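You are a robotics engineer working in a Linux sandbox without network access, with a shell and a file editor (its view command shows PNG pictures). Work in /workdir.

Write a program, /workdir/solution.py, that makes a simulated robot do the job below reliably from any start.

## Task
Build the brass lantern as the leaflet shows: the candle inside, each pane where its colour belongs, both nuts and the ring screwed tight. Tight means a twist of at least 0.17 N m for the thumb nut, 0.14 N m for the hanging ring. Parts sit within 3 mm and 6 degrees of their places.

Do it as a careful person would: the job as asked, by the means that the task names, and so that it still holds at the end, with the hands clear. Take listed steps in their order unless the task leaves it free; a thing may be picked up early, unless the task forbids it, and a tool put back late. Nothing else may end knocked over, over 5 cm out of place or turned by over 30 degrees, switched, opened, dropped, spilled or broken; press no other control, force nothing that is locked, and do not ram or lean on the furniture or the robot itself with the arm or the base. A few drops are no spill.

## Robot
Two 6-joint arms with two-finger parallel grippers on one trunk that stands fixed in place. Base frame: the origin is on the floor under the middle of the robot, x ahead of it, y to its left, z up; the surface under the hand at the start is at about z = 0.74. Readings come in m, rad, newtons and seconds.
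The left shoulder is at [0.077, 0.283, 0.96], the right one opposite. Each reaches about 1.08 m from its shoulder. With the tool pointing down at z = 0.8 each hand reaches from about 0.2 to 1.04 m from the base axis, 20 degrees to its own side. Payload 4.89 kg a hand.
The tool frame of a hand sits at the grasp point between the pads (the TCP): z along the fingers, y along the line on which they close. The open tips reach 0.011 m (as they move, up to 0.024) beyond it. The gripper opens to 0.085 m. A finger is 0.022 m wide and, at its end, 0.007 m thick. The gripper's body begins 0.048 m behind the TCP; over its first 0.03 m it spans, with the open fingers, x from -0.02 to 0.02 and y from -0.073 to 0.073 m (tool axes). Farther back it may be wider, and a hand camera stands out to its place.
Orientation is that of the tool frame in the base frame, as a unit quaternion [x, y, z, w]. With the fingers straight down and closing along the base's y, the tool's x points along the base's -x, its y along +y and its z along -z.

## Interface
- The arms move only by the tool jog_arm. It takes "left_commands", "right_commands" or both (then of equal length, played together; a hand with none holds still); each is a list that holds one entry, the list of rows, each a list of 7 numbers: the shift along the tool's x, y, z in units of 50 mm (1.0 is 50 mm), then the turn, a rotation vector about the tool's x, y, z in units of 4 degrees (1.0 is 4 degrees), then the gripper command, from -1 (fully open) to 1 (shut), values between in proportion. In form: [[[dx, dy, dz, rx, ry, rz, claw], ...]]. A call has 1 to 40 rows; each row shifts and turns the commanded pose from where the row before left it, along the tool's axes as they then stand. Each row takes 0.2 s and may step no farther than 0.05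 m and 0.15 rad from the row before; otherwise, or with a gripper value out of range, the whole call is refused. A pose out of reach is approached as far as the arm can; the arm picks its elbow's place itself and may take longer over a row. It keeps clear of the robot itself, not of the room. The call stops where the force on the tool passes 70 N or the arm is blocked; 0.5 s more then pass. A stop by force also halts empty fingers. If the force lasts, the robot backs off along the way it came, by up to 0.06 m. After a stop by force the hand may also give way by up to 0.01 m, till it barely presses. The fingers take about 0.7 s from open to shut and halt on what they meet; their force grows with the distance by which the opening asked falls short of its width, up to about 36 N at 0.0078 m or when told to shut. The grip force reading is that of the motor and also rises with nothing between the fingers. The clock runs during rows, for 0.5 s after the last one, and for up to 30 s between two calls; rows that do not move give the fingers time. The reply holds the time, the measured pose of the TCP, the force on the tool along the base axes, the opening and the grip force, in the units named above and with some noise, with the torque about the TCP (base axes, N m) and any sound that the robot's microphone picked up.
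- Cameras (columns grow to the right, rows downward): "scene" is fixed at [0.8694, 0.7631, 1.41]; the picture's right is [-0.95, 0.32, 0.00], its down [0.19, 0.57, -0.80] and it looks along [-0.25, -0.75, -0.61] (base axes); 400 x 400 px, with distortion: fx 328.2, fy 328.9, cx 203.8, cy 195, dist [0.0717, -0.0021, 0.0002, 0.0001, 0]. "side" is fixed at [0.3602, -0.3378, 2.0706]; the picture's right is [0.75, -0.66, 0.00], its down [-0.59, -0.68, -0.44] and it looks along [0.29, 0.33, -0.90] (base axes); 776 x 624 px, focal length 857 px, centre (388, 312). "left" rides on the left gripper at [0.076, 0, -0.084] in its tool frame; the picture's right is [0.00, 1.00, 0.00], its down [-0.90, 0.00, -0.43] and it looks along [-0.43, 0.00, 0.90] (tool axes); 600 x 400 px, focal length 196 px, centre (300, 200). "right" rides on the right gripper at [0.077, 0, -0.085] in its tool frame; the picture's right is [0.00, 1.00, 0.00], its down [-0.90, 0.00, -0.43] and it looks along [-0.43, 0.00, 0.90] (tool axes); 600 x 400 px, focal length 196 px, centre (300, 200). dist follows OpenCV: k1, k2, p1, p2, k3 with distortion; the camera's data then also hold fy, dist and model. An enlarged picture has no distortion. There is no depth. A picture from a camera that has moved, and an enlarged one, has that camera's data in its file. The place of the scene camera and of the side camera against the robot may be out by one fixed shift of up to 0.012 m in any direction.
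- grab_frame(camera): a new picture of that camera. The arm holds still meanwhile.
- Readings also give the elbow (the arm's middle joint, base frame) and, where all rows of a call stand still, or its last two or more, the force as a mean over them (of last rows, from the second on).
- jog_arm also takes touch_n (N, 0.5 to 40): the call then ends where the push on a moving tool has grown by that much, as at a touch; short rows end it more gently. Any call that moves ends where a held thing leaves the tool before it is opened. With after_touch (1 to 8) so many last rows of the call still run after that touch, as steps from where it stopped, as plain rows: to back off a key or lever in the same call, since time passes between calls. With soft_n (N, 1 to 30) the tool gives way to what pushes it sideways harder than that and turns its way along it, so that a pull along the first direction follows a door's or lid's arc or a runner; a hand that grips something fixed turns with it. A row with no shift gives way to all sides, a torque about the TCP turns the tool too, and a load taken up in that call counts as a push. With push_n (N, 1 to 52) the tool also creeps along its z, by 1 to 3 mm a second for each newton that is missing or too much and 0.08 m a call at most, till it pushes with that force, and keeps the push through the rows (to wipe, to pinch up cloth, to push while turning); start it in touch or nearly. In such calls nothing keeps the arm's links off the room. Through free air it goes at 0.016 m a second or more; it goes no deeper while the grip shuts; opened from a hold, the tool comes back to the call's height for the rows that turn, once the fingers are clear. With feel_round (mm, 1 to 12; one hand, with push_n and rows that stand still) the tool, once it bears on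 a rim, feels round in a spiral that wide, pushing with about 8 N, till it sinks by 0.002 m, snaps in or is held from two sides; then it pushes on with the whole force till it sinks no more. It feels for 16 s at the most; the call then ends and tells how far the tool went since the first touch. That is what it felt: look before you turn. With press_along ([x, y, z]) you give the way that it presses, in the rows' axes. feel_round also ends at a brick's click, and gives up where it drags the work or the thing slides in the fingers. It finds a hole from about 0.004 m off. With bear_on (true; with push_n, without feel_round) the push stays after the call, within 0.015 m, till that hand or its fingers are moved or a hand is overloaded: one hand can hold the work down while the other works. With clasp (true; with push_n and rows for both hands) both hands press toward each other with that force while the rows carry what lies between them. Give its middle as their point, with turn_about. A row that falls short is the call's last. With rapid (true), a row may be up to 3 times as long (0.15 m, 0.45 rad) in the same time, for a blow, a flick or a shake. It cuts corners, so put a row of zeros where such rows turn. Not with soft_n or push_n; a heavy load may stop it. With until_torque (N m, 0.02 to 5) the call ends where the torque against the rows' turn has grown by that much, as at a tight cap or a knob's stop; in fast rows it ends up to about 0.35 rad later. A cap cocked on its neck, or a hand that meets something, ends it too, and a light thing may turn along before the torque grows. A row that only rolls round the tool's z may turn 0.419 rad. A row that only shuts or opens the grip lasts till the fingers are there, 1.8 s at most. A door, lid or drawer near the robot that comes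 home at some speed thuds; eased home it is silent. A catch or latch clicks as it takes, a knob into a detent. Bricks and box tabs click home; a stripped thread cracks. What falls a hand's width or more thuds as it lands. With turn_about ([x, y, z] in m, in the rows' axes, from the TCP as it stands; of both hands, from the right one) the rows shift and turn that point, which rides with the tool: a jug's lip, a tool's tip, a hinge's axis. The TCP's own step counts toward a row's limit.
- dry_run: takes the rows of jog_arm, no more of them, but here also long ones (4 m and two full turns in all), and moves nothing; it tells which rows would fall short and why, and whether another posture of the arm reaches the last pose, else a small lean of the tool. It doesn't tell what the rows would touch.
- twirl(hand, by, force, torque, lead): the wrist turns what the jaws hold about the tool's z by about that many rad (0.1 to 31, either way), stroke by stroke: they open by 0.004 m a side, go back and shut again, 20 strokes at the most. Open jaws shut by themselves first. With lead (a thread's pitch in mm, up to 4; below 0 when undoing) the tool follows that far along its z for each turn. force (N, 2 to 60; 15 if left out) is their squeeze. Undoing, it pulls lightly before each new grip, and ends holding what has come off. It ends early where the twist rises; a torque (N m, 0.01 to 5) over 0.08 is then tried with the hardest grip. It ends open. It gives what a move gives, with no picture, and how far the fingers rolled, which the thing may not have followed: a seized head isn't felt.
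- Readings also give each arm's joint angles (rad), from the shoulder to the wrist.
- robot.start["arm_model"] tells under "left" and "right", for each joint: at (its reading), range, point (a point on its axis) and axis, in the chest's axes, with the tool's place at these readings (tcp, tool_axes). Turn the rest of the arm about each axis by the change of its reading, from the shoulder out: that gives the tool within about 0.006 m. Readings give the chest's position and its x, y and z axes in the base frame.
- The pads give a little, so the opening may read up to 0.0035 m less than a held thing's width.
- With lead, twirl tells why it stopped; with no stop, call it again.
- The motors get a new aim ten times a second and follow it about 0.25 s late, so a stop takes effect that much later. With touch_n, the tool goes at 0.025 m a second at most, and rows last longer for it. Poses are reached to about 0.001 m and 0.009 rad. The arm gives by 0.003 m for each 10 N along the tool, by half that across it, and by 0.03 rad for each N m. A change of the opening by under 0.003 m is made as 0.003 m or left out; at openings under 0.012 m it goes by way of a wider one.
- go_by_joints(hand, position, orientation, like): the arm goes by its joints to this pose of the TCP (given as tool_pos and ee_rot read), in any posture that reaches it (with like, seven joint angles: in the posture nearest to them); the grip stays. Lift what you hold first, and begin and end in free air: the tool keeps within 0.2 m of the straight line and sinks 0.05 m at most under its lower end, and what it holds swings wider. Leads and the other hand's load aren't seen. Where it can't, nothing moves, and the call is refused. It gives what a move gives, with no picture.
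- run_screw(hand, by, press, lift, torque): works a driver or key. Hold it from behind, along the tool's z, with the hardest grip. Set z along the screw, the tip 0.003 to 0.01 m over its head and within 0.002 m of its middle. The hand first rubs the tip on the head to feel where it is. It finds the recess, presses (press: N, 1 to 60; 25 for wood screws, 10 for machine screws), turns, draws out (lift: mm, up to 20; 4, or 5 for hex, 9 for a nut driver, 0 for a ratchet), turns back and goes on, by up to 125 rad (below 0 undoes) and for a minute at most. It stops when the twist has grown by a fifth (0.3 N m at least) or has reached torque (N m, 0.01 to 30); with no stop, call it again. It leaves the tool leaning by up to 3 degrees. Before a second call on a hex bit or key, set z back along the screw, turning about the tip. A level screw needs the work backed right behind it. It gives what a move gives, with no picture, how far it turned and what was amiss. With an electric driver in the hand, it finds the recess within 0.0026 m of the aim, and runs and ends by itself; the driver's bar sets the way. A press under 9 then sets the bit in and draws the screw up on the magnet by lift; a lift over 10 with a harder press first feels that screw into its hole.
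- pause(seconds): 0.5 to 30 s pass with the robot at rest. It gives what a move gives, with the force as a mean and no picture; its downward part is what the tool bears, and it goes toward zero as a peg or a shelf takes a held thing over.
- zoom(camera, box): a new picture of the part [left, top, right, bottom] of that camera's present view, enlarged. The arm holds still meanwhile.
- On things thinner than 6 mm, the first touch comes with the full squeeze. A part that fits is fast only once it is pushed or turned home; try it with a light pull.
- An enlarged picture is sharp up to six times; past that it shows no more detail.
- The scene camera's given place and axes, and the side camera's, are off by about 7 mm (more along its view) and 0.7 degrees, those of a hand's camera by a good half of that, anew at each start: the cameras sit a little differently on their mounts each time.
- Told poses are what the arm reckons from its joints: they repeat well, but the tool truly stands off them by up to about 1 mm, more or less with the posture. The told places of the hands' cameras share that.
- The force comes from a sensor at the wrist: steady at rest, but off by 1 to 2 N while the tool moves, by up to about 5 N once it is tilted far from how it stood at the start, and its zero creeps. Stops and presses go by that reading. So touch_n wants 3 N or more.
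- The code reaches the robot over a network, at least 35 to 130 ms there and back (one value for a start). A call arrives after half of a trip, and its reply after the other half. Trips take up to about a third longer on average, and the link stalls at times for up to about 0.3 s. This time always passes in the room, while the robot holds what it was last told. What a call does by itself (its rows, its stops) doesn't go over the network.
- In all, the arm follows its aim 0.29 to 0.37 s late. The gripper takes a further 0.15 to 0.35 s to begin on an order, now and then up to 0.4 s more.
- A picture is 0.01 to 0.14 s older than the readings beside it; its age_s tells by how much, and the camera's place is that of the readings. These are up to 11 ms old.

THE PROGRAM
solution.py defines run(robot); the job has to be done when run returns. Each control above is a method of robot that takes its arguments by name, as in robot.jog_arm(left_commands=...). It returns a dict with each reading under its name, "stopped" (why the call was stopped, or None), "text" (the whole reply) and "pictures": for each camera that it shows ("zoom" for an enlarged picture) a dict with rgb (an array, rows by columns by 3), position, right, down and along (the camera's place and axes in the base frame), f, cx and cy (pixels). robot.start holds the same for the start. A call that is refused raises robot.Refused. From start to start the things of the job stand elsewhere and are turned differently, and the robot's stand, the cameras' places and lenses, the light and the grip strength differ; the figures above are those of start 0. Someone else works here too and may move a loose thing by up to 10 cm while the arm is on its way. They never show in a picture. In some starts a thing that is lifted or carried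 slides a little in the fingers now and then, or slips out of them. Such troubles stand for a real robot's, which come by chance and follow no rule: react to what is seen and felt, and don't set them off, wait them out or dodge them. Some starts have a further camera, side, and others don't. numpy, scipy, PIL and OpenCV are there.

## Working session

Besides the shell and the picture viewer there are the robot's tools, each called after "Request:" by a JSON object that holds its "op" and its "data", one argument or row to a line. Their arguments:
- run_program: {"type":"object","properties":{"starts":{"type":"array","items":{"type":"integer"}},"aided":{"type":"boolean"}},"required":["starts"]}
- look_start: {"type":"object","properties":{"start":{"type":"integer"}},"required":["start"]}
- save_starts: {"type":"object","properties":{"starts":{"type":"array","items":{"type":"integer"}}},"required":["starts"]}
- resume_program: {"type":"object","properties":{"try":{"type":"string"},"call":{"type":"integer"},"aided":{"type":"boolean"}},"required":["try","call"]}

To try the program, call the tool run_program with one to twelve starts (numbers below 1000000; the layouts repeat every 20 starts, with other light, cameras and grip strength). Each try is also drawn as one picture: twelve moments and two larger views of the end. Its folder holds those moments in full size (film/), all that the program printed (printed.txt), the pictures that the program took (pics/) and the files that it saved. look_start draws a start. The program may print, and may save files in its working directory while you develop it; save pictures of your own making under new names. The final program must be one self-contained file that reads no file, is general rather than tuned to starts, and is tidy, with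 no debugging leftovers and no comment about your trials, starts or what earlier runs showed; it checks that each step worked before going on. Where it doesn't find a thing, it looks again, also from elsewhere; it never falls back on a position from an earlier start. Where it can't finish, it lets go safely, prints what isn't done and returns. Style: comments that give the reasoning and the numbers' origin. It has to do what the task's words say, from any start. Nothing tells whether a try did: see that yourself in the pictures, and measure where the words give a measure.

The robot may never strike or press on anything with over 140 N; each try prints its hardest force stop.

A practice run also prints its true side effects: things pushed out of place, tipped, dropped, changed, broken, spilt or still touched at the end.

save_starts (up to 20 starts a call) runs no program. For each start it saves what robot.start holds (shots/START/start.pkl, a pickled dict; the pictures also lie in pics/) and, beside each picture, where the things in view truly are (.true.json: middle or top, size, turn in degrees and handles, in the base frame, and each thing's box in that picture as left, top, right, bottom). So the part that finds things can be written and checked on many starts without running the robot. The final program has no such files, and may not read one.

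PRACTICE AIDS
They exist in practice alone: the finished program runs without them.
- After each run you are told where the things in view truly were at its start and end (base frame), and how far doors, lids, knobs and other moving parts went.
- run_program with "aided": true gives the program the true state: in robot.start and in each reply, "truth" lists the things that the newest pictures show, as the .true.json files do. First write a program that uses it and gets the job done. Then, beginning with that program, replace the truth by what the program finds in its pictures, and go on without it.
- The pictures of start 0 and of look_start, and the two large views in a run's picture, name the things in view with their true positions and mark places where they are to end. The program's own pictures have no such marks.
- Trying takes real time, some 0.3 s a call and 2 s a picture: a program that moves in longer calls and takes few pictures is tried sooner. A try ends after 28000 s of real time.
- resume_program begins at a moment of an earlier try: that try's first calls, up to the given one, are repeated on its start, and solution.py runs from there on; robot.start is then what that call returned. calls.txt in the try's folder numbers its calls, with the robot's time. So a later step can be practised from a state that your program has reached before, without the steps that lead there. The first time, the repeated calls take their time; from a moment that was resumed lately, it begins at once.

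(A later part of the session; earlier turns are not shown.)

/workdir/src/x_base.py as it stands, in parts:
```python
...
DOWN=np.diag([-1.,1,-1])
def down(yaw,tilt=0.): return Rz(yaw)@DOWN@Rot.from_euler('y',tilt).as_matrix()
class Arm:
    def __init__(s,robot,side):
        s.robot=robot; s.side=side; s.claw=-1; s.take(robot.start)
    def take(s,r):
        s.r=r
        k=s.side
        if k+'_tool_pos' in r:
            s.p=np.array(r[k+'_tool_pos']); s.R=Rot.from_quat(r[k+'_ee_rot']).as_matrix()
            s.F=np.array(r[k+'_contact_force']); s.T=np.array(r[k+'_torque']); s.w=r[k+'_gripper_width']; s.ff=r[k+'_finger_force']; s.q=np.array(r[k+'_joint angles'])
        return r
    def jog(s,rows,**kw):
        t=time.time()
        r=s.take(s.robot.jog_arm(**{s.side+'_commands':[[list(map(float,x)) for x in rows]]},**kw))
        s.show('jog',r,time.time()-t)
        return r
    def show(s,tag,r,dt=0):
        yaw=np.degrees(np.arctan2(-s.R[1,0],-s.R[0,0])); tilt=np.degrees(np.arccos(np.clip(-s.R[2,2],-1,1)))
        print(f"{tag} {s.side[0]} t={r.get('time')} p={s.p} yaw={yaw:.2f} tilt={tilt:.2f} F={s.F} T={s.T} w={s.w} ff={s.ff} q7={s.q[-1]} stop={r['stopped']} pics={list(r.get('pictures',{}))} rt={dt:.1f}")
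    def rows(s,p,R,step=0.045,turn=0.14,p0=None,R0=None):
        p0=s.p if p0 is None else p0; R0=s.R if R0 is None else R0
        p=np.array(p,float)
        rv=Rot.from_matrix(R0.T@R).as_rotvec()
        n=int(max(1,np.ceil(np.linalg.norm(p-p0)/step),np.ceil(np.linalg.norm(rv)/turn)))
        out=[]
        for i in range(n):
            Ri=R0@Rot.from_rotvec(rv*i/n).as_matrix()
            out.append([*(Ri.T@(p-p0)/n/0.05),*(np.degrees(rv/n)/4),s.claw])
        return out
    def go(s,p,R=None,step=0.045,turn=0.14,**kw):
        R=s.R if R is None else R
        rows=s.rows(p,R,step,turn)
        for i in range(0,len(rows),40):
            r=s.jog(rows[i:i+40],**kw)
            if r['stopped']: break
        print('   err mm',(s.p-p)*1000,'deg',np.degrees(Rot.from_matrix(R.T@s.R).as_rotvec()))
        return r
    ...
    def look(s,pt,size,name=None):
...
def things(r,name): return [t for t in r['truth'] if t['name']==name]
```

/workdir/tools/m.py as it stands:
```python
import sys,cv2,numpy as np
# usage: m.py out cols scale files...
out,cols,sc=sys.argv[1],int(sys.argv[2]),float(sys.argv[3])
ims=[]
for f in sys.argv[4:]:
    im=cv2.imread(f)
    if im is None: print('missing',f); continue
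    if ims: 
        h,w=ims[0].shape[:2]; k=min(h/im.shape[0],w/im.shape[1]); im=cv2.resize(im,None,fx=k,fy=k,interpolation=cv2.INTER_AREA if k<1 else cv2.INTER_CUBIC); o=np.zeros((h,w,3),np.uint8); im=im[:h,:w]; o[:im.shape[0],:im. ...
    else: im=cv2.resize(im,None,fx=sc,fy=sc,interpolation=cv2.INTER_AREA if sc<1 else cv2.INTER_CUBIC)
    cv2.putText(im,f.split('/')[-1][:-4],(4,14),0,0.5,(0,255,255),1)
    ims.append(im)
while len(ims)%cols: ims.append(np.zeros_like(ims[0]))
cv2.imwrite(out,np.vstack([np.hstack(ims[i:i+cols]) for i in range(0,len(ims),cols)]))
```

View /workdir/v/a.png

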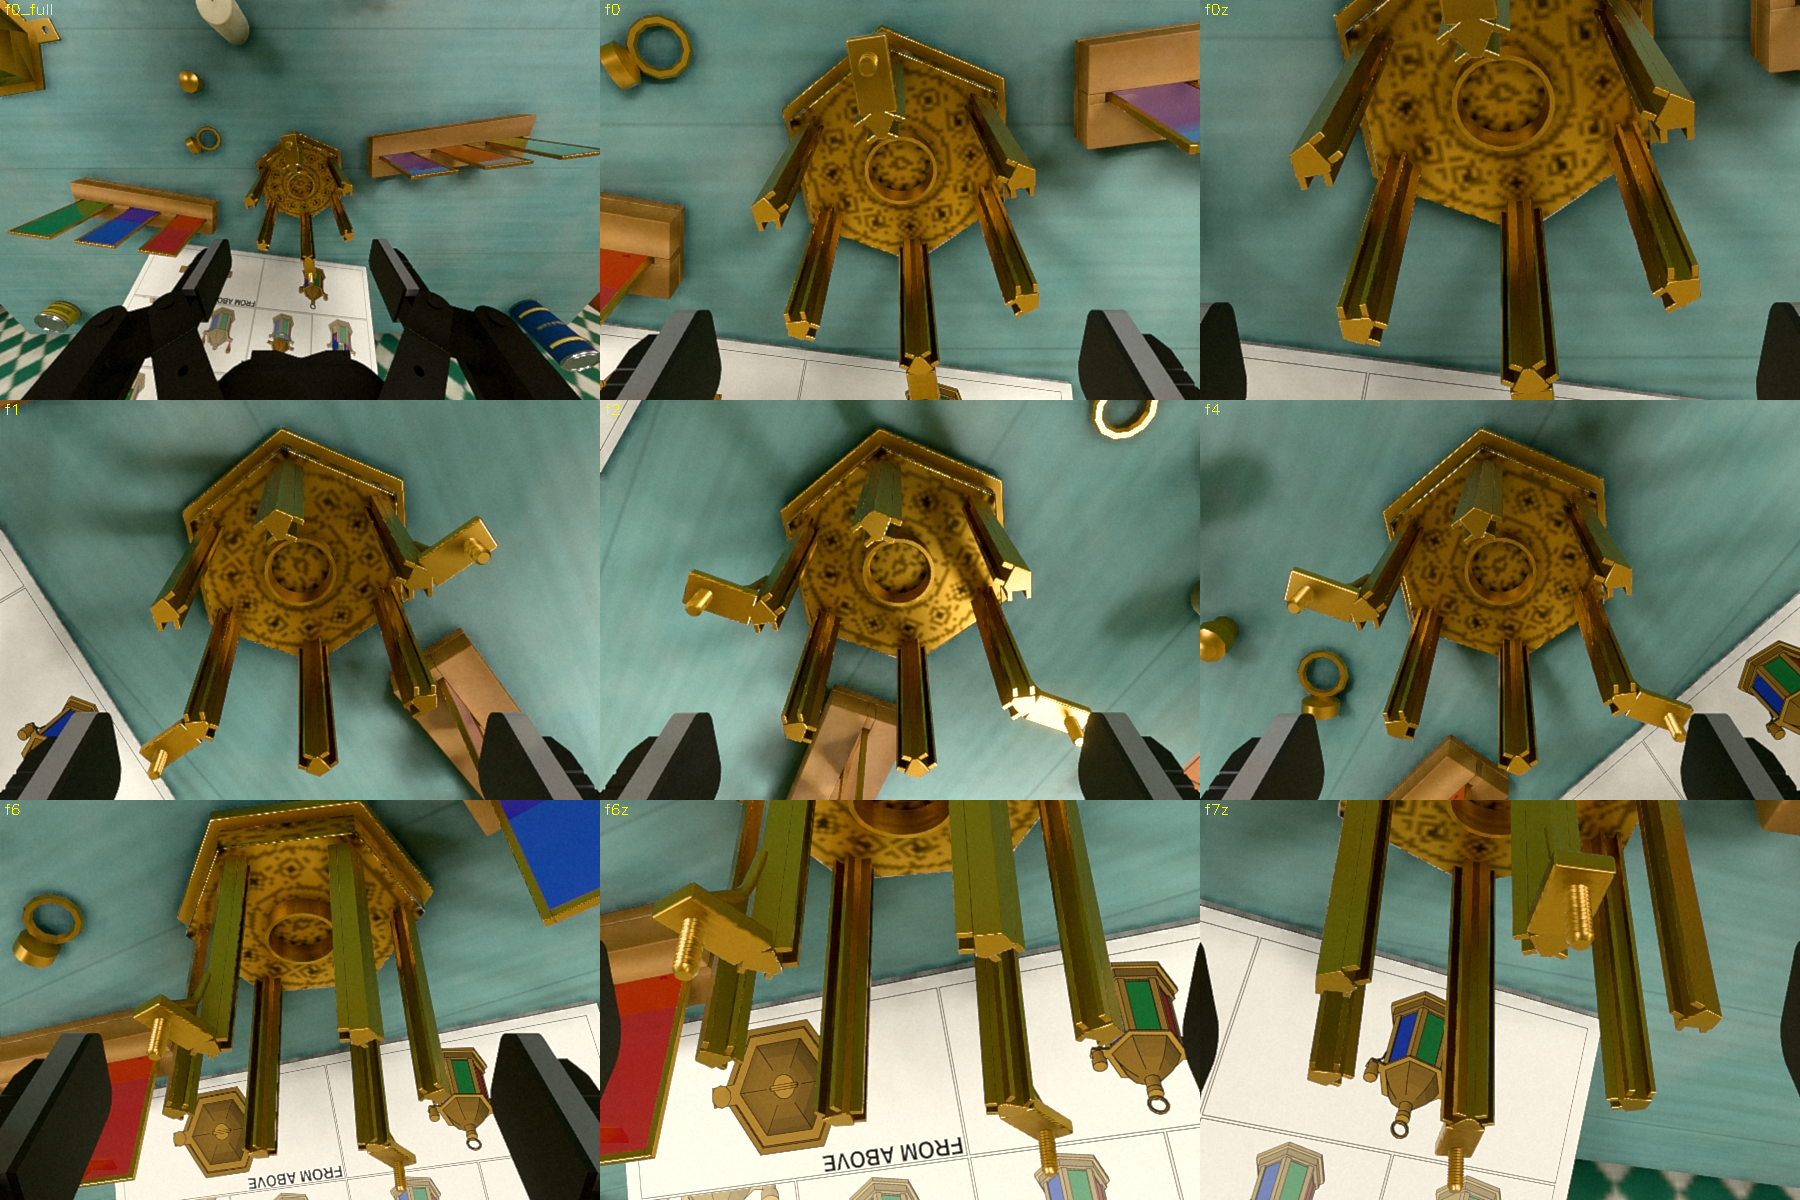

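View /workdir/v/b.png

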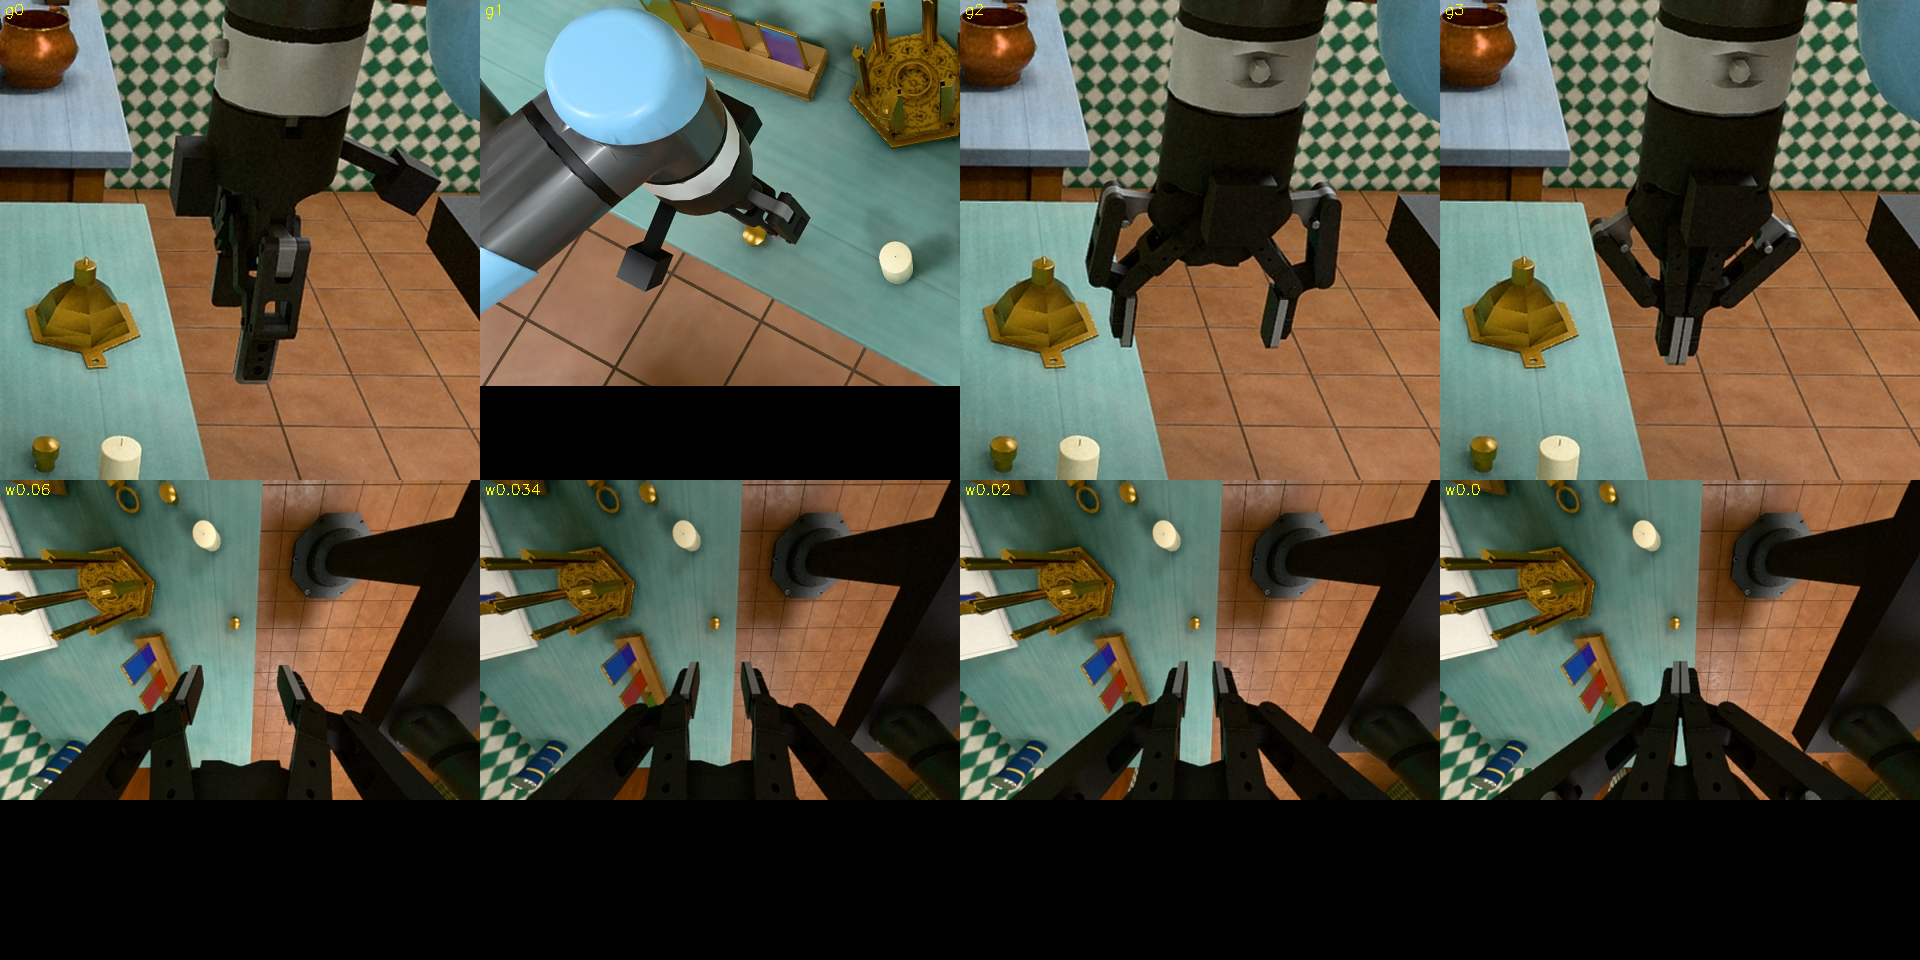

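```bash
cd /workdir; python3 - <<'E'
import pickle, numpy as np
from scipy.spatial.transform import Rotation as Rot
np.set_printoptions(precision=4, suppress=True, linewidth=200)
for s in range(0,20,2):
    d=pickle.load(open(f'shots/{s}/start.pkl','rb'))
    for k in ('left','right'):
        p=d['pictures'][k]; R=Rot.from_quat(d[k+'_ee_rot']).as_matrix()
        print(s,k,R.T@(p['position']-d[k+'_tool_pos']),R.T@p['along'],R.T@p['right'],p['f'],p['cx'],p['cy'],end=' | ')
    print()
E
python3 - <<'E'
import re
s=open('/workdir/src/x_base.py').read()
s=s.replace("s.robot=robot; s.side=side; s.claw=-1; s.take(robot.start)","s.robot=robot; s.side=side; s.take(robot.start); s.claw=float(np.clip(1-2*s.w/0.085,-1,1)) if s.ff<5 else 1.; s.cp=s.p; s.cR=s.R")
s=s.replace("""        s.show('jog',r,time.time()-t)
""","""        s.show('jog',r,time.time()-t)
        if r['stopped'] or 'short' in r['text'] or kw.get('push_n') or kw.get('soft_n'): s.cp=s.p; s.cR=s.R
        else:
            for x in rows:
                s.cp=s.cp+s.cR@np.array(x[:3])*0.05; s.cR=s.cR@Rot.from_rotvec(np.radians(np.array(x[3:6])*4)).as_matrix()
""")
s=s.replace("""rt={dt:.1f}")""","""rt={dt:.1f}")
        for l in r['text'].split('\\n'):
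            if not l.startswith(('time:','left_','right_','chest','left joints allow','right joints allow')): print('      >>',l)""")
s=s.replace(" pics={list(r.get('pictures',{}))}","")
s=s.replace("p0=s.p if p0 is None else p0; R0=s.R if R0 is None else R0","p0=s.cp if p0 is None else p0; R0=s.cR if R0 is None else R0")
s=s.replace("def go(s,p,R=None,step=0.045,turn=0.14,**kw):\n        R=s.R if R is None else R\n        rows=s.rows(p,R,step,turn)","def go(s,p,R=None,step=0.045,turn=0.14,still=2,**kw):\n        R=s.cR if R is None else R\n        rows=s.rows(p,R,step,turn)+[[0,0,0,0,0,0,s.claw]]*still")
open('/workdir/src/x_base.py','w').write(s)
E
cat > src/x2.py <<'E'
def run(robot):
    L=Arm(robot,'left'); R=Arm(robot,'right')
    S=robot.start
    R.go([0.45,-0.5,1.1],DOWN)
    def views(A,c,size,tag,vs):
        for i,(yaw,h,back,tilt) in enumerate(vs):
            a=np.radians(yaw)
            if A.p[2]<0.95: A.go([A.cp[0],A.cp[1],0.97],still=0)
            p=[c[0]-back*np.cos(a),c[1]-back*np.sin(a),h]
            if h<0.95: A.go([p[0],p[1],0.97],down(a,np.radians(-tilt)),still=0)
            A.go(p,down(a,np.radians(-tilt)))
            A.look(c,size,f'{tag}{i}')
            if tag=='fr':
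                for k in (0,1,2,3):
                    b=np.radians(fr['yaw']+60*k); A.look([c[0]+0.06*np.cos(b),c[1]+0.06*np.sin(b),0.872],0.06,f'{tag}{i}_{k}')
    fr=things(S,'lantern frame')[0]; c=np.array(fr['centre']); c[2]=0.82
    views(L,c,0.24,'fr',[(0,0.97,0.0,0),(90,0.96,0.02,0),(-80,0.96,0.0,0),(10,0.95,0.1,25),(-60,0.95,0.10,25)])
    views(L,things(S,'pillar candle')[0]['centre'],0.1,'ca',[(0,0.9,0.03,0),(-70,0.87,0.06,30)])
    views(L,sorted(things(S,'thumb nut'),key=lambda t:t['centre'][0])[0]['centre'],0.05,'nu',[(0,0.84,0.0,0),(-60,0.81,0.06,35),(60,0.85,-0.05,0)])
    views(L,sorted(things(S,'red pane'),key=lambda t:-t['centre'][1])[0]['centre'],0.14,'pa',[(0,0.92,0.06,0),(-80,0.93,0.0,0),(0,0.9,0.1,25)])
    views(L,things(S,'hanging ring')[0]['centre'],0.07,'ri',[(0,0.86,-0.03,0),(-90,0.86,0.0,0),(-40,0.86,0.06,25),(60,0.86,0.03,0)])
    L.go([L.cp[0],L.cp[1],1.05],still=0);L.go([0.45,0.5,1.1],DOWN)
    views(R,things(S,'lantern roof')[0]['centre'],0.2,'ro',[(0,0.93,-0.03,0),(90,0.93,0.0,0),(-80,0.93,0.0,0),(10,0.85,0.13,30),(80,0.85,0.13,30)])
    R.look(np.array(things(S,'lantern roof')[0]['centre'])+[0,0,0.03],0.05,'ro_top')
    R.go([R.cp[0],R.cp[1],1.05],still=0)
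    views(R,c,0.24,'rf',[(0,0.97,0.0,0),(90,0.96,0.02,0),(-80,0.96,0.0,0),(10,0.95,0.1,25)])
E
cat src/x_base.py src/x2.py > solution.py
```

```text
0 left [ 0.0769 -0.0001 -0.0846] [-0.43    0.0017  0.9028] [ 0.0009  1.     -0.0014] 196.0 300.0 200.0 | 0 right [ 0.0771  0.0006 -0.0863] [-0.4298  0.0009  0.9029] [ 0.0001  1.     -0.0009] 196.0 300.0 200.0 | 
2 left [ 0.0765  0.     -0.0852] [-0.4295 -0.002   0.9031] [-0.0013  1.      0.0017] 196.0 300.0 200.0 | 2 right [ 0.0769 -0.0004 -0.0855] [-0.4287 -0.0018  0.9034] [-0.0003  1.      0.0019] 196.0 300.0 200.0 | 
4 left [ 0.0772 -0.0004 -0.0851] [-0.4304 -0.0001  0.9027] [-0.0009  1.     -0.0003] 196.0 300.0 200.0 | 4 right [ 0.0776  0.0004 -0.0863] [-0.4303  0.0002  0.9026] [-0.0013  1.     -0.0008] 196.0 300.0 200.0 | 
6 left [ 0.0767 -0.0004 -0.0856] [-0.43    0.0008  0.9029] [ 0.0011  1.     -0.0003] 196.0 300.0 200.0 | 6 right [ 0.0772 -0.0005 -0.0859] [-0.4306  0.0005  0.9025] [ 0.0007  1.     -0.0003] 196.0 300.0 200.0 | 
8 left [ 0.0773  0.0001 -0.0851] [-0.4299  0.0018  0.9028] [ 0.0015  1.     -0.0012] 196.0 300.0 200.0 | 8 right [ 0.0767  0.0008 -0.0861] [-0.4293  0.0003  0.9031] [0.0005 1.     0.    ] 196.0 300.0 200.0 | 
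10 left [ 0.0762  0.0001 -0.0851] [-0.4299  0.      0.9028] [-0.0008  1.     -0.0004] 196.0 300.0 200.0 | 10 right [ 0.0763 -0.0001 -0.086 ] [-0.4279  0.0002  0.9038] [-0.002   1.     -0.0012] 196.0 300.0 200.0 | 
12 left [ 0.0776  0.0008 -0.0852] [-0.4317 -0.0007  0.902 ] [0.     1.     0.0007] 196.0 300.0 200.0 | 12 right [ 0.077   0.0003 -0.0856] [-0.4317 -0.0001  0.902 ] [0.001  1.     0.0007] 196.0 300.0 200.0 | 
14 left [ 0.0767 -0.0004 -0.0853] [-0.4302 -0.0016  0.9028] [-0.0023  1.      0.0006] 196.0 300.0 200.0 | 14 right [ 0.0772 -0.0003 -0.0862] [-0.4306 -0.001   0.9026] [-0.0021  1.      0.0001] 196.0 300.0 200.0 | 
16 left [ 0.077   0.0005 -0.0853] [-0.4296 -0.0004  0.903 ] [0.0008 1.     0.0008] 196.0 300.0 200.0 | 16 right [ 0.0766 -0.0002 -0.0857] [-0.4295  0.0004  0.9031] [0.0023 1.     0.0007] 196.0 300.0 200.0 | 
18 left [ 0.0768  0.0005 -0.0853] [-0.4297 -0.0003  0.903 ] [-0.0016  1.     -0.0004] 196.0 300.0 200.0 | 18 right [ 0.0765 -0.0003 -0.0856] [-0.4301 -0.0007  0.9027] [-0.0005  1.      0.0005] 196.0 300.0 200.0 | 
```

Request:
{"op": "run_program", "data": {
  "starts": [18,6],
  "aided": true
}}

```text
start 18: the program ran to its end; ended at 149 s after 109 calls; force stops 0; side effects: none; picture: runs/005_start18/film.png
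truly, at the start (base frame, m): lantern frame middle [0.798, 0.045, 0.814], turned 178.0 degrees; green pane middle [0.829, 0.338, 0.802], turned -80.0 degrees; red pane middle [0.842, 0.264, 0.802], turned -80.0 degrees; blue pane middle [0.855, 0.191, 0.802], turned -80.0 degrees; red pane middle [0.824, -0.15, 0.802], turned -88.0 degrees; blue pane middle [0.828, -0.225, 0.802], turned -88.0 degrees; green pane middle [0.831, -0.3, 0.802], turned -88.0 degrees; pillar candle middle [0.722, 0.275, 0.776], turned -7.0 degrees; lantern roof middle [0.635, -0.216, 0.781], turned 41.0 degrees; thumb nut middle [0.696, 0.221, 0.755], turned 54.0 degrees; thumb nut middle [0.583, 0.432, 0.755], turned -8.0 degrees; hanging ring middle [0.642, -0.016, 0.748], turned 125.0 degrees; pane rack middle [0.842, 0.264, 0.753], turned -80.0 degrees; pane rack middle [0.828, -0.225, 0.753], turned -88.0 degrees
truly, at the end (base frame, m): lantern frame middle [0.798, 0.045, 0.814], turned 178.0 degrees; green pane middle [0.829, 0.338, 0.802], turned -80.0 degrees; red pane middle [0.842, 0.264, 0.802], turned -80.0 degrees; blue pane middle [0.855, 0.191, 0.802], turned -80.0 degrees; red pane middle [0.824, -0.15, 0.802], turned -88.0 degrees; blue pane middle [0.828, -0.225, 0.802], turned -88.0 degrees; green pane middle [0.831, -0.3, 0.802], turned -88.0 degrees; pillar candle middle [0.722, 0.275, 0.776], turned -7.0 degrees; lantern roof middle [0.635, -0.216, 0.781], turned 41.0 degrees; thumb nut middle [0.696, 0.221, 0.755], turned 54.0 degrees; thumb nut middle [0.657, 0.385, 0.755], turned -6.0 degrees; hanging ring middle [0.642, -0.016, 0.748], turned 125.0 degrees; pane rack middle [0.842, 0.264, 0.753], turned -80.0 degrees; leaflet middle [1.024, 0.061, 0.873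], turned -96.0 degrees; pane rack middle [0.828, -0.225, 0.753], turned -88.0 degrees
.2156  0.9707] yaw=-80.02 tilt=0.11 F=[-0.2  0.1 -0.4] T=[-0.02 -0.02 -0.01] w=0.0851 ff=0.0 q7=1.517 stop=None rt=1.1
   err mm [-0.1  0.4  0.7] deg [-0.0737 -0.0878  0.0219]
jog r t=123.0 p=[ 0.507 -0.238  0.971] yaw=10.03 tilt=30.01 F=[-0.6  0.3 -0.2] T=[-0.04 -0.07 -0.04] w=0.0851 ff=0.0 q7=-0.079 stop=None rt=3.4
   err mm [0.025  0.5743 1.    ] deg [ 0.1782 -0.0111 -0.0284]
jog r t=124.7 p=[ 0.5066 -0.2382  0.8509] yaw=10.04 tilt=30.12 F=[-0.7  0.8 -0.3] T=[-0.1  -0.09 -0.07] w=0.0851 ff=0.0 q7=-0.079 stop=None rt=1.8
   err mm [-0.375   0.3743  0.9   ] deg [ 0.1878 -0.1214 -0.0309]
zoom ro3 509.0 (400, 600, 3) rt 1.6
jog r t=126.2 p=[ 0.5061 -0.2385  0.9707] yaw=9.91 tilt=30.01 F=[-0.8  0.9  0. ] T=[-0.12 -0.1  -0.09] w=0.0851 ff=0.1 q7=-0.08 stop=None rt=1.5
   err mm [-0.875   0.0743  0.7   ] deg [ 0.2078 -0.0137  0.0819]
jog r t=128.7 p=[ 0.6117 -0.3432  0.9708] yaw=80.01 tilt=29.79 F=[-1.6  0.5 -0.7] T=[-0.04 -0.2  -0.14] w=0.0851 ff=0.0 q7=-1.752 stop=None rt=2.7
   err mm [-0.7257  0.825   0.8   ] deg [ 0.0242  0.2082 -0.0125]
jog r t=130.4 p=[ 0.6127 -0.3434  0.8512] yaw=79.93 tilt=29.77 F=[-1.5  0.3 -0.5] T=[-0.02 -0.18 -0.12] w=0.0851 ff=0.0 q7=-1.751 stop=None rt=1.7
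   err mm [0.2743 0.625  1.2   ] deg [0.0432 0.2307 0.0586]
zoom ro4 509.0 (400, 600, 3) rt 1.4
zoom ro_top 1169.9 (400, 600, 3) rt 1.0
jog r t=132.4 p=[ 0.6119 -0.3435  1.0503] yaw=79.86 tilt=29.72 F=[-2.   0.  -0.7] T=[ 0.04 -0.25 -0.17] w=0.0851 ff=0.0 q7=-1.749 stop=None rt=1.8
   err mm [-0.5257  0.525   0.3   ] deg [0.1508 0.283  0.1208]
jog r t=135.7 p=[0.7975 0.0464 0.9707] yaw=-0.00 tilt=0.11 F=[-0.8  0.4 -0.2] T=[-0.06 -0.11  0.01] w=0.0851 ff=0.1 q7=0.41 stop=None rt=4.4
   err mm [-0.5  1.4  0.7] deg [ 0.     -0.1146  0.    ]
zoom rf0 408.2 (400, 600, 3) rt 1.1
jog r t=139.4 p=[0.7975 0.0258 0.9613] yaw=89.84 tilt=0.11 F=[-0.7  0.3 -0.1] T=[-0.04 -0.07  0.  ] w=0.0851 ff=0.1 q7=-1.182 stop=None rt=4.1
   err mm [-0.5  0.8  1.3] deg [-0.081  -0.081   0.1621]
zoom rf1 406.8 (400, 600, 3) rt 1.6
jog r t=145.0 p=[0.7976 0.046  0.9612] yaw=-79.86 tilt=0.16 F=[-0.6 -0.2 -0.9] T=[ 0.02 -0.09 -0.01] w=0.0851 ff=0.1 q7=1.805 stop=None rt=6.4
   err mm [-0.4  1.   1.2] deg [ 0.0141 -0.1614 -0.1395]
zoom rf2 393.9 (400, 600, 3) rt 1.1
jog r t=148.6 p=[0.699  0.0285 0.9512] yaw=10.16 tilt=25.01 F=[-0.5  0.3 -0.2] T=[-0.03 -0.07 -0.04] w=0.0851 ff=0.0 q7=0.278 stop=None rt=4.1
   err mm [-0.5192  0.8648  1.2   ] deg [ 0.1898 -0.0123 -0.1442]
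zoom rf3 447.9 (400, 600, 3) rt 1.6

start 6: the program ran to its end; ended at 141 s after 109 calls; force stops 0; side effects: none; picture: runs/005_start6/film.png
truly, at the start (base frame, m): lantern frame middle [0.641, -0.008, 0.814], turned 99.0 degrees; green pane middle [0.63, 0.294, 0.802], turned -68.0 degrees; red pane middle [0.658, 0.225, 0.802], turned -68.0 degrees; blue pane middle [0.687, 0.155, 0.802], turned -68.0 degrees; red pane middle [0.73, -0.192, 0.802], turned -95.0 degrees; blue pane middle [0.723, -0.267, 0.802], turned -95.0 degrees; green pane middle [0.716, -0.341, 0.802], turned -95.0 degrees; pillar candle middle [0.481, 0.182, 0.776], turned 6.0 degrees; lantern roof middle [0.56, -0.354, 0.781], turned 95.0 degrees; thumb nut middle [0.598, 0.418, 0.755], turned 159.0 degrees; thumb nut middle [0.5, 0.028, 0.755], turned -107.0 degrees; hanging ring middle [0.524, -0.142, 0.748], turned -99.0 degrees; pane rack middle [0.723, -0.267, 0.753], turned -95.0 degrees; pane rack middle [0.658, 0.225, 0.753], turned -68.0 degrees; leaflet middle [0.915, -0.069, 0.873], turned -79.0 degrees
truly, at the end (base frame, m): lantern frame middle [0.641, -0.008, 0.814], turned 99.0 degrees; green pane middle [0.63, 0.294, 0.802], turned -68.0 degrees; red pane middle [0.658, 0.225, 0.802], turned -68.0 degrees; blue pane middle [0.687, 0.155, 0.802], turned -68.0 degrees; red pane middle [0.73, -0.192, 0.802], turned -95.0 degrees; blue pane middle [0.723, -0.267, 0.802], turned -95.0 degrees; green pane middle [0.716, -0.341, 0.802], turned -95.0 degrees; pillar candle middle [0.481, 0.182, 0.776], turned 6.0 degrees; lantern roof middle [0.56, -0.354, 0.781], turned 95.0 degrees; thumb nut middle [0.598, 0.418, 0.755], turned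 159.0 degrees; thumb nut middle [0.5, 0.028, 0.755], turned -107.0 degrees; hanging ring middle [0.524, -0.142, 0.748], turned -99.0 degrees; pane rack middle [0.658, 0.225, 0.753], turned -68.0 degrees; pane rack middle [0.723, -0.267, 0.753], turned -95.0 degrees; leaflet middle [0.915, -0.069, 0.873], turned -79.0 degrees
g [ 0.0283 -0.323  -0.2274]
jog r t=116.7 p=[ 0.4322 -0.3762  0.9697] yaw=9.72 tilt=30.26 F=[1.1 0.4 0.5] T=[-0.08  0.19  0.01] w=0.0852 ff=0.1 q7=-0.571 stop=None rt=3.3
   err mm [ 0.225   0.3743 -0.3   ] deg [ 0.036  -0.2561  0.2461]
jog r t=118.0 p=[ 0.4321 -0.3762  0.8745] yaw=9.58 tilt=30.15 F=[0.6 0.  0.5] T=[-0.05  0.13  0.03] w=0.0852 ff=0.1 q7=-0.567 stop=None rt=1.4
      >> right hand out of reach, approached as far as the arm can: row 3 (row 3: the arm would meet the robot's body; short by 0.025 m and 0.0 rad)
   err mm [ 0.125   0.3743 24.5   ] deg [ 0.056  -0.1485  0.359 ]
zoom ro3 536.9 (400, 600, 3) rt 1.7
jog r t=119.3 p=[ 0.4315 -0.376   0.9707] yaw=9.46 tilt=30.15 F=[ 0.6 -0.5  0.3] T=[0.04 0.12 0.05] w=0.0852 ff=0.1 q7=-0.565 stop=None rt=1.5
   err mm [-0.6  0.2  0.7] deg [ 0.0297 -0.0026  0.1103]
jog r t=121.8 p=[ 0.5374 -0.4811  0.9702] yaw=80.63 tilt=29.85 F=[-0.4 -0.1  1.3] T=[-0.04 -0.01 -0.02] w=0.0852 ff=0.0 q7=-2.117 stop=None rt=2.6
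   err mm [-0.0257  0.925   0.2   ] deg [-0.2087  0.145  -0.5423]
jog r t=123.4 p=[ 0.5368 -0.4814  0.85  ] yaw=80.45 tilt=29.85 F=[-0.1 -0.6  1.4] T=[0.01 0.02 0.02] w=0.0852 ff=0.2 q7=-2.115 stop=None rt=1.8
   err mm [-0.6257  0.625   0.    ] deg [-0.1669  0.1487 -0.3864]
zoom ro4 509.0 (400, 600, 3) rt 1.3
zoom ro_top 1169.9 (400, 600, 3) rt 0.9
jog r t=125.3 p=[ 0.5373 -0.4807  1.05  ] yaw=80.41 tilt=29.69 F=[ 0.  -0.6  0. ] T=[0.09 0.03 0.02] w=0.0852 ff=0.0 q7=-2.112 stop=None rt=2.0
   err mm [-0.1257  1.325   0.    ] deg [ 0.0217  0.3135 -0.3605]
jog r t=128.5 p=[ 0.6383 -0.006   0.9689] yaw=0.34 tilt=0.36 F=[-0.6 -0.3 -0.6] T=[ 0.05 -0.09 -0.01] w=0.0852 ff=0.0 q7=0.426 stop=None rt=4.4
   err mm [-2.7  2.  -1.1] deg [ 0.3438  0.1146 -0.3438]
zoom rf0 406.8 (400, 600, 3) rt 1.1
jog r t=132.1 p=[ 0.6387 -0.0269  0.9596] yaw=90.32 tilt=0.11 F=[ 0.2  0.4 -0.6] T=[-0.05  0.03 -0.01] w=0.0852 ff=0.0 q7=-1.171 stop=None rt=3.6
   err mm [-2.3  1.1 -0.4] deg [ 0.081   0.081  -0.3242]
zoom rf1 404.0 (400, 600, 3) rt 1.7
jog r t=137.6 p=[ 0.6391 -0.0062  0.9595] yaw=-79.70 tilt=0.26 F=[-0.2 -0.4 -0.3] T=[ 0.08 -0.01 -0.01] w=0.0852 ff=0.1 q7=1.822 stop=None rt=6.1
   err mm [-1.9  1.8 -0.5] deg [ 0.2491 -0.0595 -0.3009]
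zoom rf2 391.9 (400, 600, 3) rt 1.1
jog r t=141.2 p=[ 0.5396 -0.024   0.9497] yaw=10.10 tilt=24.81 F=[ 1.  -0.3  0.5] T=[0.03 0.18 0.05] w=0.0852 ff=0.1 q7=0.323 stop=None rt=4.1
   err mm [-2.9192  1.3648 -0.3   ] deg [-0.0525  0.1911 -0.0905]
zoom rf3 450.5 (400, 600, 3) rt 1.6
```

```bash
cd /workdir; ls runs; grep -h -E "err|>>" runs/005*/printed.txt | cut -c1-260 | head -40;  grep -h -B1 -E ">>" runs/006*/printed.txt | cut -c1-260 | head
```

```text
002_start18
003_start18
004_start10
005_start18
005_start6
   err mm [ 0.3 -0.1  0.5] deg [0.     0.     0.1146]
   err mm [-0.5  0.  -0.1] deg [0. 0. 0.]
   err mm [-0.2  0.5  0.5] deg [-0.2429 -0.081   0.081 ]
   err mm [-0.6  0.4  0.5] deg [ 0.0878 -0.0737  0.0219]
   err mm [-0.7192  0.8648  0.4   ] deg [0.1084 0.1965 0.1077]
   err mm [-0.3     0.6975  0.6   ] deg [ 0.1028 -0.1069  0.2534]
   err mm [-0.2  0.3  0.8] deg [-0.1146  0.      0.    ]
   err mm [0.2 0.4 0.7] deg [-0.2292  0.      0.1146]
   err mm [-0.1  0.4  1. ] deg [-0.2292  0.      0.1146]
   err mm [-0.0788  0.2184  0.4   ] deg [-0.0348 -0.0575  0.2849]
   err mm [0.1212 0.3184 0.5   ] deg [-0.0127  0.0404  0.1137]
   err mm [-0.1788  0.3184  0.4   ] deg [-0.1033  0.1039  0.138 ]
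   err mm [-0.4  0.6  0.8] deg [0.1146 0.2292 0.1146]
   err mm [-0.5  0.6  0.8] deg [0.1146 0.2292 0.3438]
   err mm [-0.3  0.6  0.7] deg [-0.      0.1146  0.2292]
   err mm [0.1    0.9385 1.2   ] deg [ 0.0798 -0.0988  0.1503]
   err mm [-0.6     0.9385  0.8   ] deg [ 0.1273 -0.1408 -0.0288]
   err mm [-0.3     1.0385  0.7   ] deg [-0.0073  0.0631  0.0136]
   err mm [-0.3     1.2987  0.9   ] deg [0.0419 0.1566 0.2544]
   err mm [0.2    0.9987 0.9   ] deg [0.0419 0.1566 0.2544]
   err mm [-0.6     0.7987  0.5   ] deg [0.1412 0.2139 0.2544]
   err mm [-0.1  0.1 -0.1] deg [0.     0.4584 0.2292]
   err mm [-0.1  0.6  0.1] deg [0.1146 0.4584 0.1146]
   err mm [ 0.   0.8 -0.1] deg [0.1146 0.4584 0.1146]
   err mm [0.4 1.3 0.2] deg [0.4701 0.2038 0.0219]
   err mm [ 0.5  0.9 -0.5] deg [ 0.3087  0.1896 -0.1395]
   err mm [0.2 1.1 0.1] deg [ 0.3087  0.1896 -0.1395]
   err mm [0.5 0.9 0.5] deg [ 0.087   0.1785 -0.1366]
   err mm [0.  1.5 0.3] deg [0.     0.2903 0.    ]
   err mm [ 0.1  0.6 -0.1] deg [ 0.      0.4023 -0.    ]
   err mm [0.6 2.1 0.7] deg [0.1146 0.3438 0.    ]
   err mm [0.2 0.8 1.2] deg [0.     0.3438 0.    ]
   err mm [0.2 1.  0.9] deg [ 0.1146  0.3438 -0.    ]
   err mm [-0.4  0.9  1.2] deg [0.2431 0.081  0.    ]
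   err mm [0.1 0.6 1. ] deg [ 0.2431  0.081  -0.1621]
   err mm [-0.2  0.9  1. ] deg [ 0.2431  0.081  -0.1621]
   err mm [-0.2373  1.1327  1.4   ] deg [ 0.1791  0.0824 -0.4244]
   err mm [-0.8373  0.4327  0.8   ] deg [ 0.2174  0.1875 -0.4329]
   err mm [0.0627 0.9327 1.2   ] deg [ 0.2174  0.1875 -0.4329]
   err mm [0.1    0.9808 1.4   ] deg [-0.1986 -0.1147  0.0978]grep: runs/006*/printed.txt: No such file or directory
```

```bash
cd /workdir; python3 - <<'E'
import pickle, numpy as np, glob
from scipy.spatial.transform import Rotation as Rot
np.set_printoptions(precision=2, suppress=True, linewidth=200)
for run in ('005_start18','005_start6','004_start10'):
  for side,tags in (('L',('fr','ca','nu','pa','ri','f','w')),('R',('ro','rf'))):
    P=[];Rs=[]
    for t in tags:
        for f in sorted(glob.glob(f'runs/{run}/{t}[0-9].pkl')):
            p=pickle.load(open(f,'rb')); R=p['tool_R']
            P.append(R.T@(p['position']-p['tool_p'])); Rs.append(R.T@np.array([p['right'],p['down'],p['along']]).T)
    if not P: continue
    P=np.array(P)*1000; m=Rot.from_matrix(Rs).mean()
    print(run,side,len(P),P.mean(0),P.std(0),np.round(m.as_matrix().T,4).tolist(),np.degrees((m.inv()*Rot.from_matrix(Rs)).as_rotvec()).std(0))
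# true reached pose by the camera
a=np.arcsin(0.43)
M=np.array([[0,1,0],[-np.cos(a),0,-np.sin(a)],[-np.sin(a),0,np.cos(a)]]).T
for t in ('fr','ca','nu','pa','ri','ro','rf'):
    for f in sorted(glob.glob(f'runs/005_start18/{t}[0-9].pkl'))+(sorted(glob.glob(f'runs/005_start18/{t}1_[0-9].pkl'))):
        p=pickle.load(open(f,'rb')); Rc=np.array([p['right'],p['down'],p['along']]).T; R=Rc@M.T
        tp=p['position']-R@np.array([0.0769,0,-0.0852 if t not in('ro','rf') else -0.0859])
        print(f[-9:],tp*1000,np.degrees(Rot.from_matrix(R@np.diag([-1,1,-1])).as_euler('ZYX')),p['age_s'])
E
```

```text
005_start18 L 17 [ 76.81   0.25 -85.16] [0.33 0.22 0.15] [[-0.0014, 1.0, 0.0], [-0.9029, -0.0013, -0.4299], [-0.4299, -0.0006, 0.9029]] [0.05 0.05 0.05]
005_start18 R 9 [ 76.44  -0.05 -85.61] [0.39 0.32 0.25] [[-0.0016, 1.0, -0.0002], [-0.9029, -0.0015, -0.4298], [-0.4298, -0.0005, 0.9029]] [0.04 0.04 0.04]
005_start6 L 17 [ 76.49  -0.23 -85.08] [0.43 0.33 0.23] [[0.0009, 1.0, -0.0004], [-0.9029, 0.0006, -0.43], [-0.43, 0.0008, 0.9029]] [0.04 0.03 0.04]
005_start6 R 9 [ 76.77  -0.14 -86.12] [0.39 0.47 0.1 ] [[0.0008, 1.0, -0.0007], [-0.9027, 0.0004, -0.4302], [-0.4302, 0.001, 0.9027]] [0.03 0.05 0.03]
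004_start10 L 8 [ 76.61   0.11 -85.28] [0.47 0.46 0.21] [[-0.001, 1.0, 0.0003], [-0.9029, -0.0007, -0.4299], [-0.4299, -0.0007, 0.9029]] [0.07 0.11 0.07]
8/fr0.pkl [797.69  45.34 969.89] [-0.07  0.01  0.03] 0.029
8/fr1.pkl [798.13  26.25 960.63] [89.86 -0.1   0.18] 0.039
8/fr2.pkl [797.02  45.74 960.24] [-80.18  -0.03  -0.14] 0.033
8/fr3.pkl [699.25  28.97 950.33] [  9.85 -24.76   0.01] 0.027
8/fr4.pkl [747.83 132.3  950.51] [-60.24 -25.12  -0.07] 0.035
fr1_0.pkl [798.15  26.25 960.63] [89.85 -0.1   0.17] 0.026
fr1_1.pkl [798.15  26.25 960.63] [89.84 -0.1   0.17] 0.024
fr1_2.pkl [798.16  26.25 960.63] [89.84 -0.1   0.17] 0.044
fr1_3.pkl [798.16  26.25 960.63] [89.84 -0.1   0.17] 0.031
8/ca0.pkl [692.32 275.52 900.82] [-0.22  0.06  0.21] 0.03
8/ca1.pkl [701.5  331.83 870.61] [-70.19 -29.97   0.07] 0.025
8/nu0.pkl [582.44 433.08 840.58] [-0.34  0.24 -0.04] 0.045
8/nu1.pkl [552.51 484.68 810.91] [-60.08 -35.05  -0.06] 0.041
8/nu2.pkl [607.99 476.59 850.81] [59.64  0.22  0.01] 0.051
8/pa0.pkl [782.22 264.85 919.98] [-0.19  0.39 -0.06] 0.029
8/pa1.pkl [842.3  265.27 929.75] [-79.98   0.19  -0.36] 0.023
8/pa2.pkl [742.27 265.96 900.24] [ -0.08 -24.7    0.01] 0.022
8/ri0.pkl [672.09 -14.71 861.04] [-0.12  0.34 -0.03] 0.038
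8/ri1.pkl [642.   -14.81 860.93] [-89.9    0.06  -0.22] 0.045
8/ri2.pkl [595.34  23.19 860.84] [-39.69 -24.76  -0.37] 0.053
8/ri3.pkl [626.44 -40.06 860.79] [59.73 -0.06  0.21] 0.041
8/ro0.pkl [ 665.74 -215.    930.34] [-0.14 -0.03 -0.  ] 0.027
8/ro1.pkl [ 635.57 -215.29  930.68] [90.09 -0.21 -0.06] 0.041
8/ro2.pkl [ 635.24 -215.51  930.68] [-80.1   -0.06   0.07] 0.043
8/ro3.pkl [ 507.68 -238.19  850.86] [  9.89 -30.05  -0.15] 0.043
8/ro4.pkl [ 613.39 -342.51  851.08] [ 79.8  -29.8   -0.01] 0.028
8/rf0.pkl [797.96  46.29 970.45] [-0.04 -0.11  0.02] 0.035
8/rf1.pkl [798.04  25.89 961.07] [89.77 -0.13  0.18] 0.031
8/rf2.pkl [797.79  46.04 960.8 ] [-80.01  -0.15   0.  ] 0.023
8/rf3.pkl [700.    28.55 950.85] [  9.98 -24.95  -0.15] 0.051
```

```bash
cd /workdir; d=runs/005_start18; python3 tools/m.py v/a.png 4 0.8 $d/fr0.png $d/fr1.png $d/fr3.png $d/fr4.png $d/fr0_{0,1,2,3}.png $d/fr1_{0,1,2,3}.png  $d/fr4_{0,1,2,3}.png;  python3 tools/m.py v/b.png 4 0.8 $d/ca?.png $d/pa0.png $d/pa1.png runs/005_start6/nu?.png $d/pa2.png $d/ri?.png $d/ro0.png $d/ro3.png $d/ro4.png $d/ro_top.png
```

```text
(no output)
```

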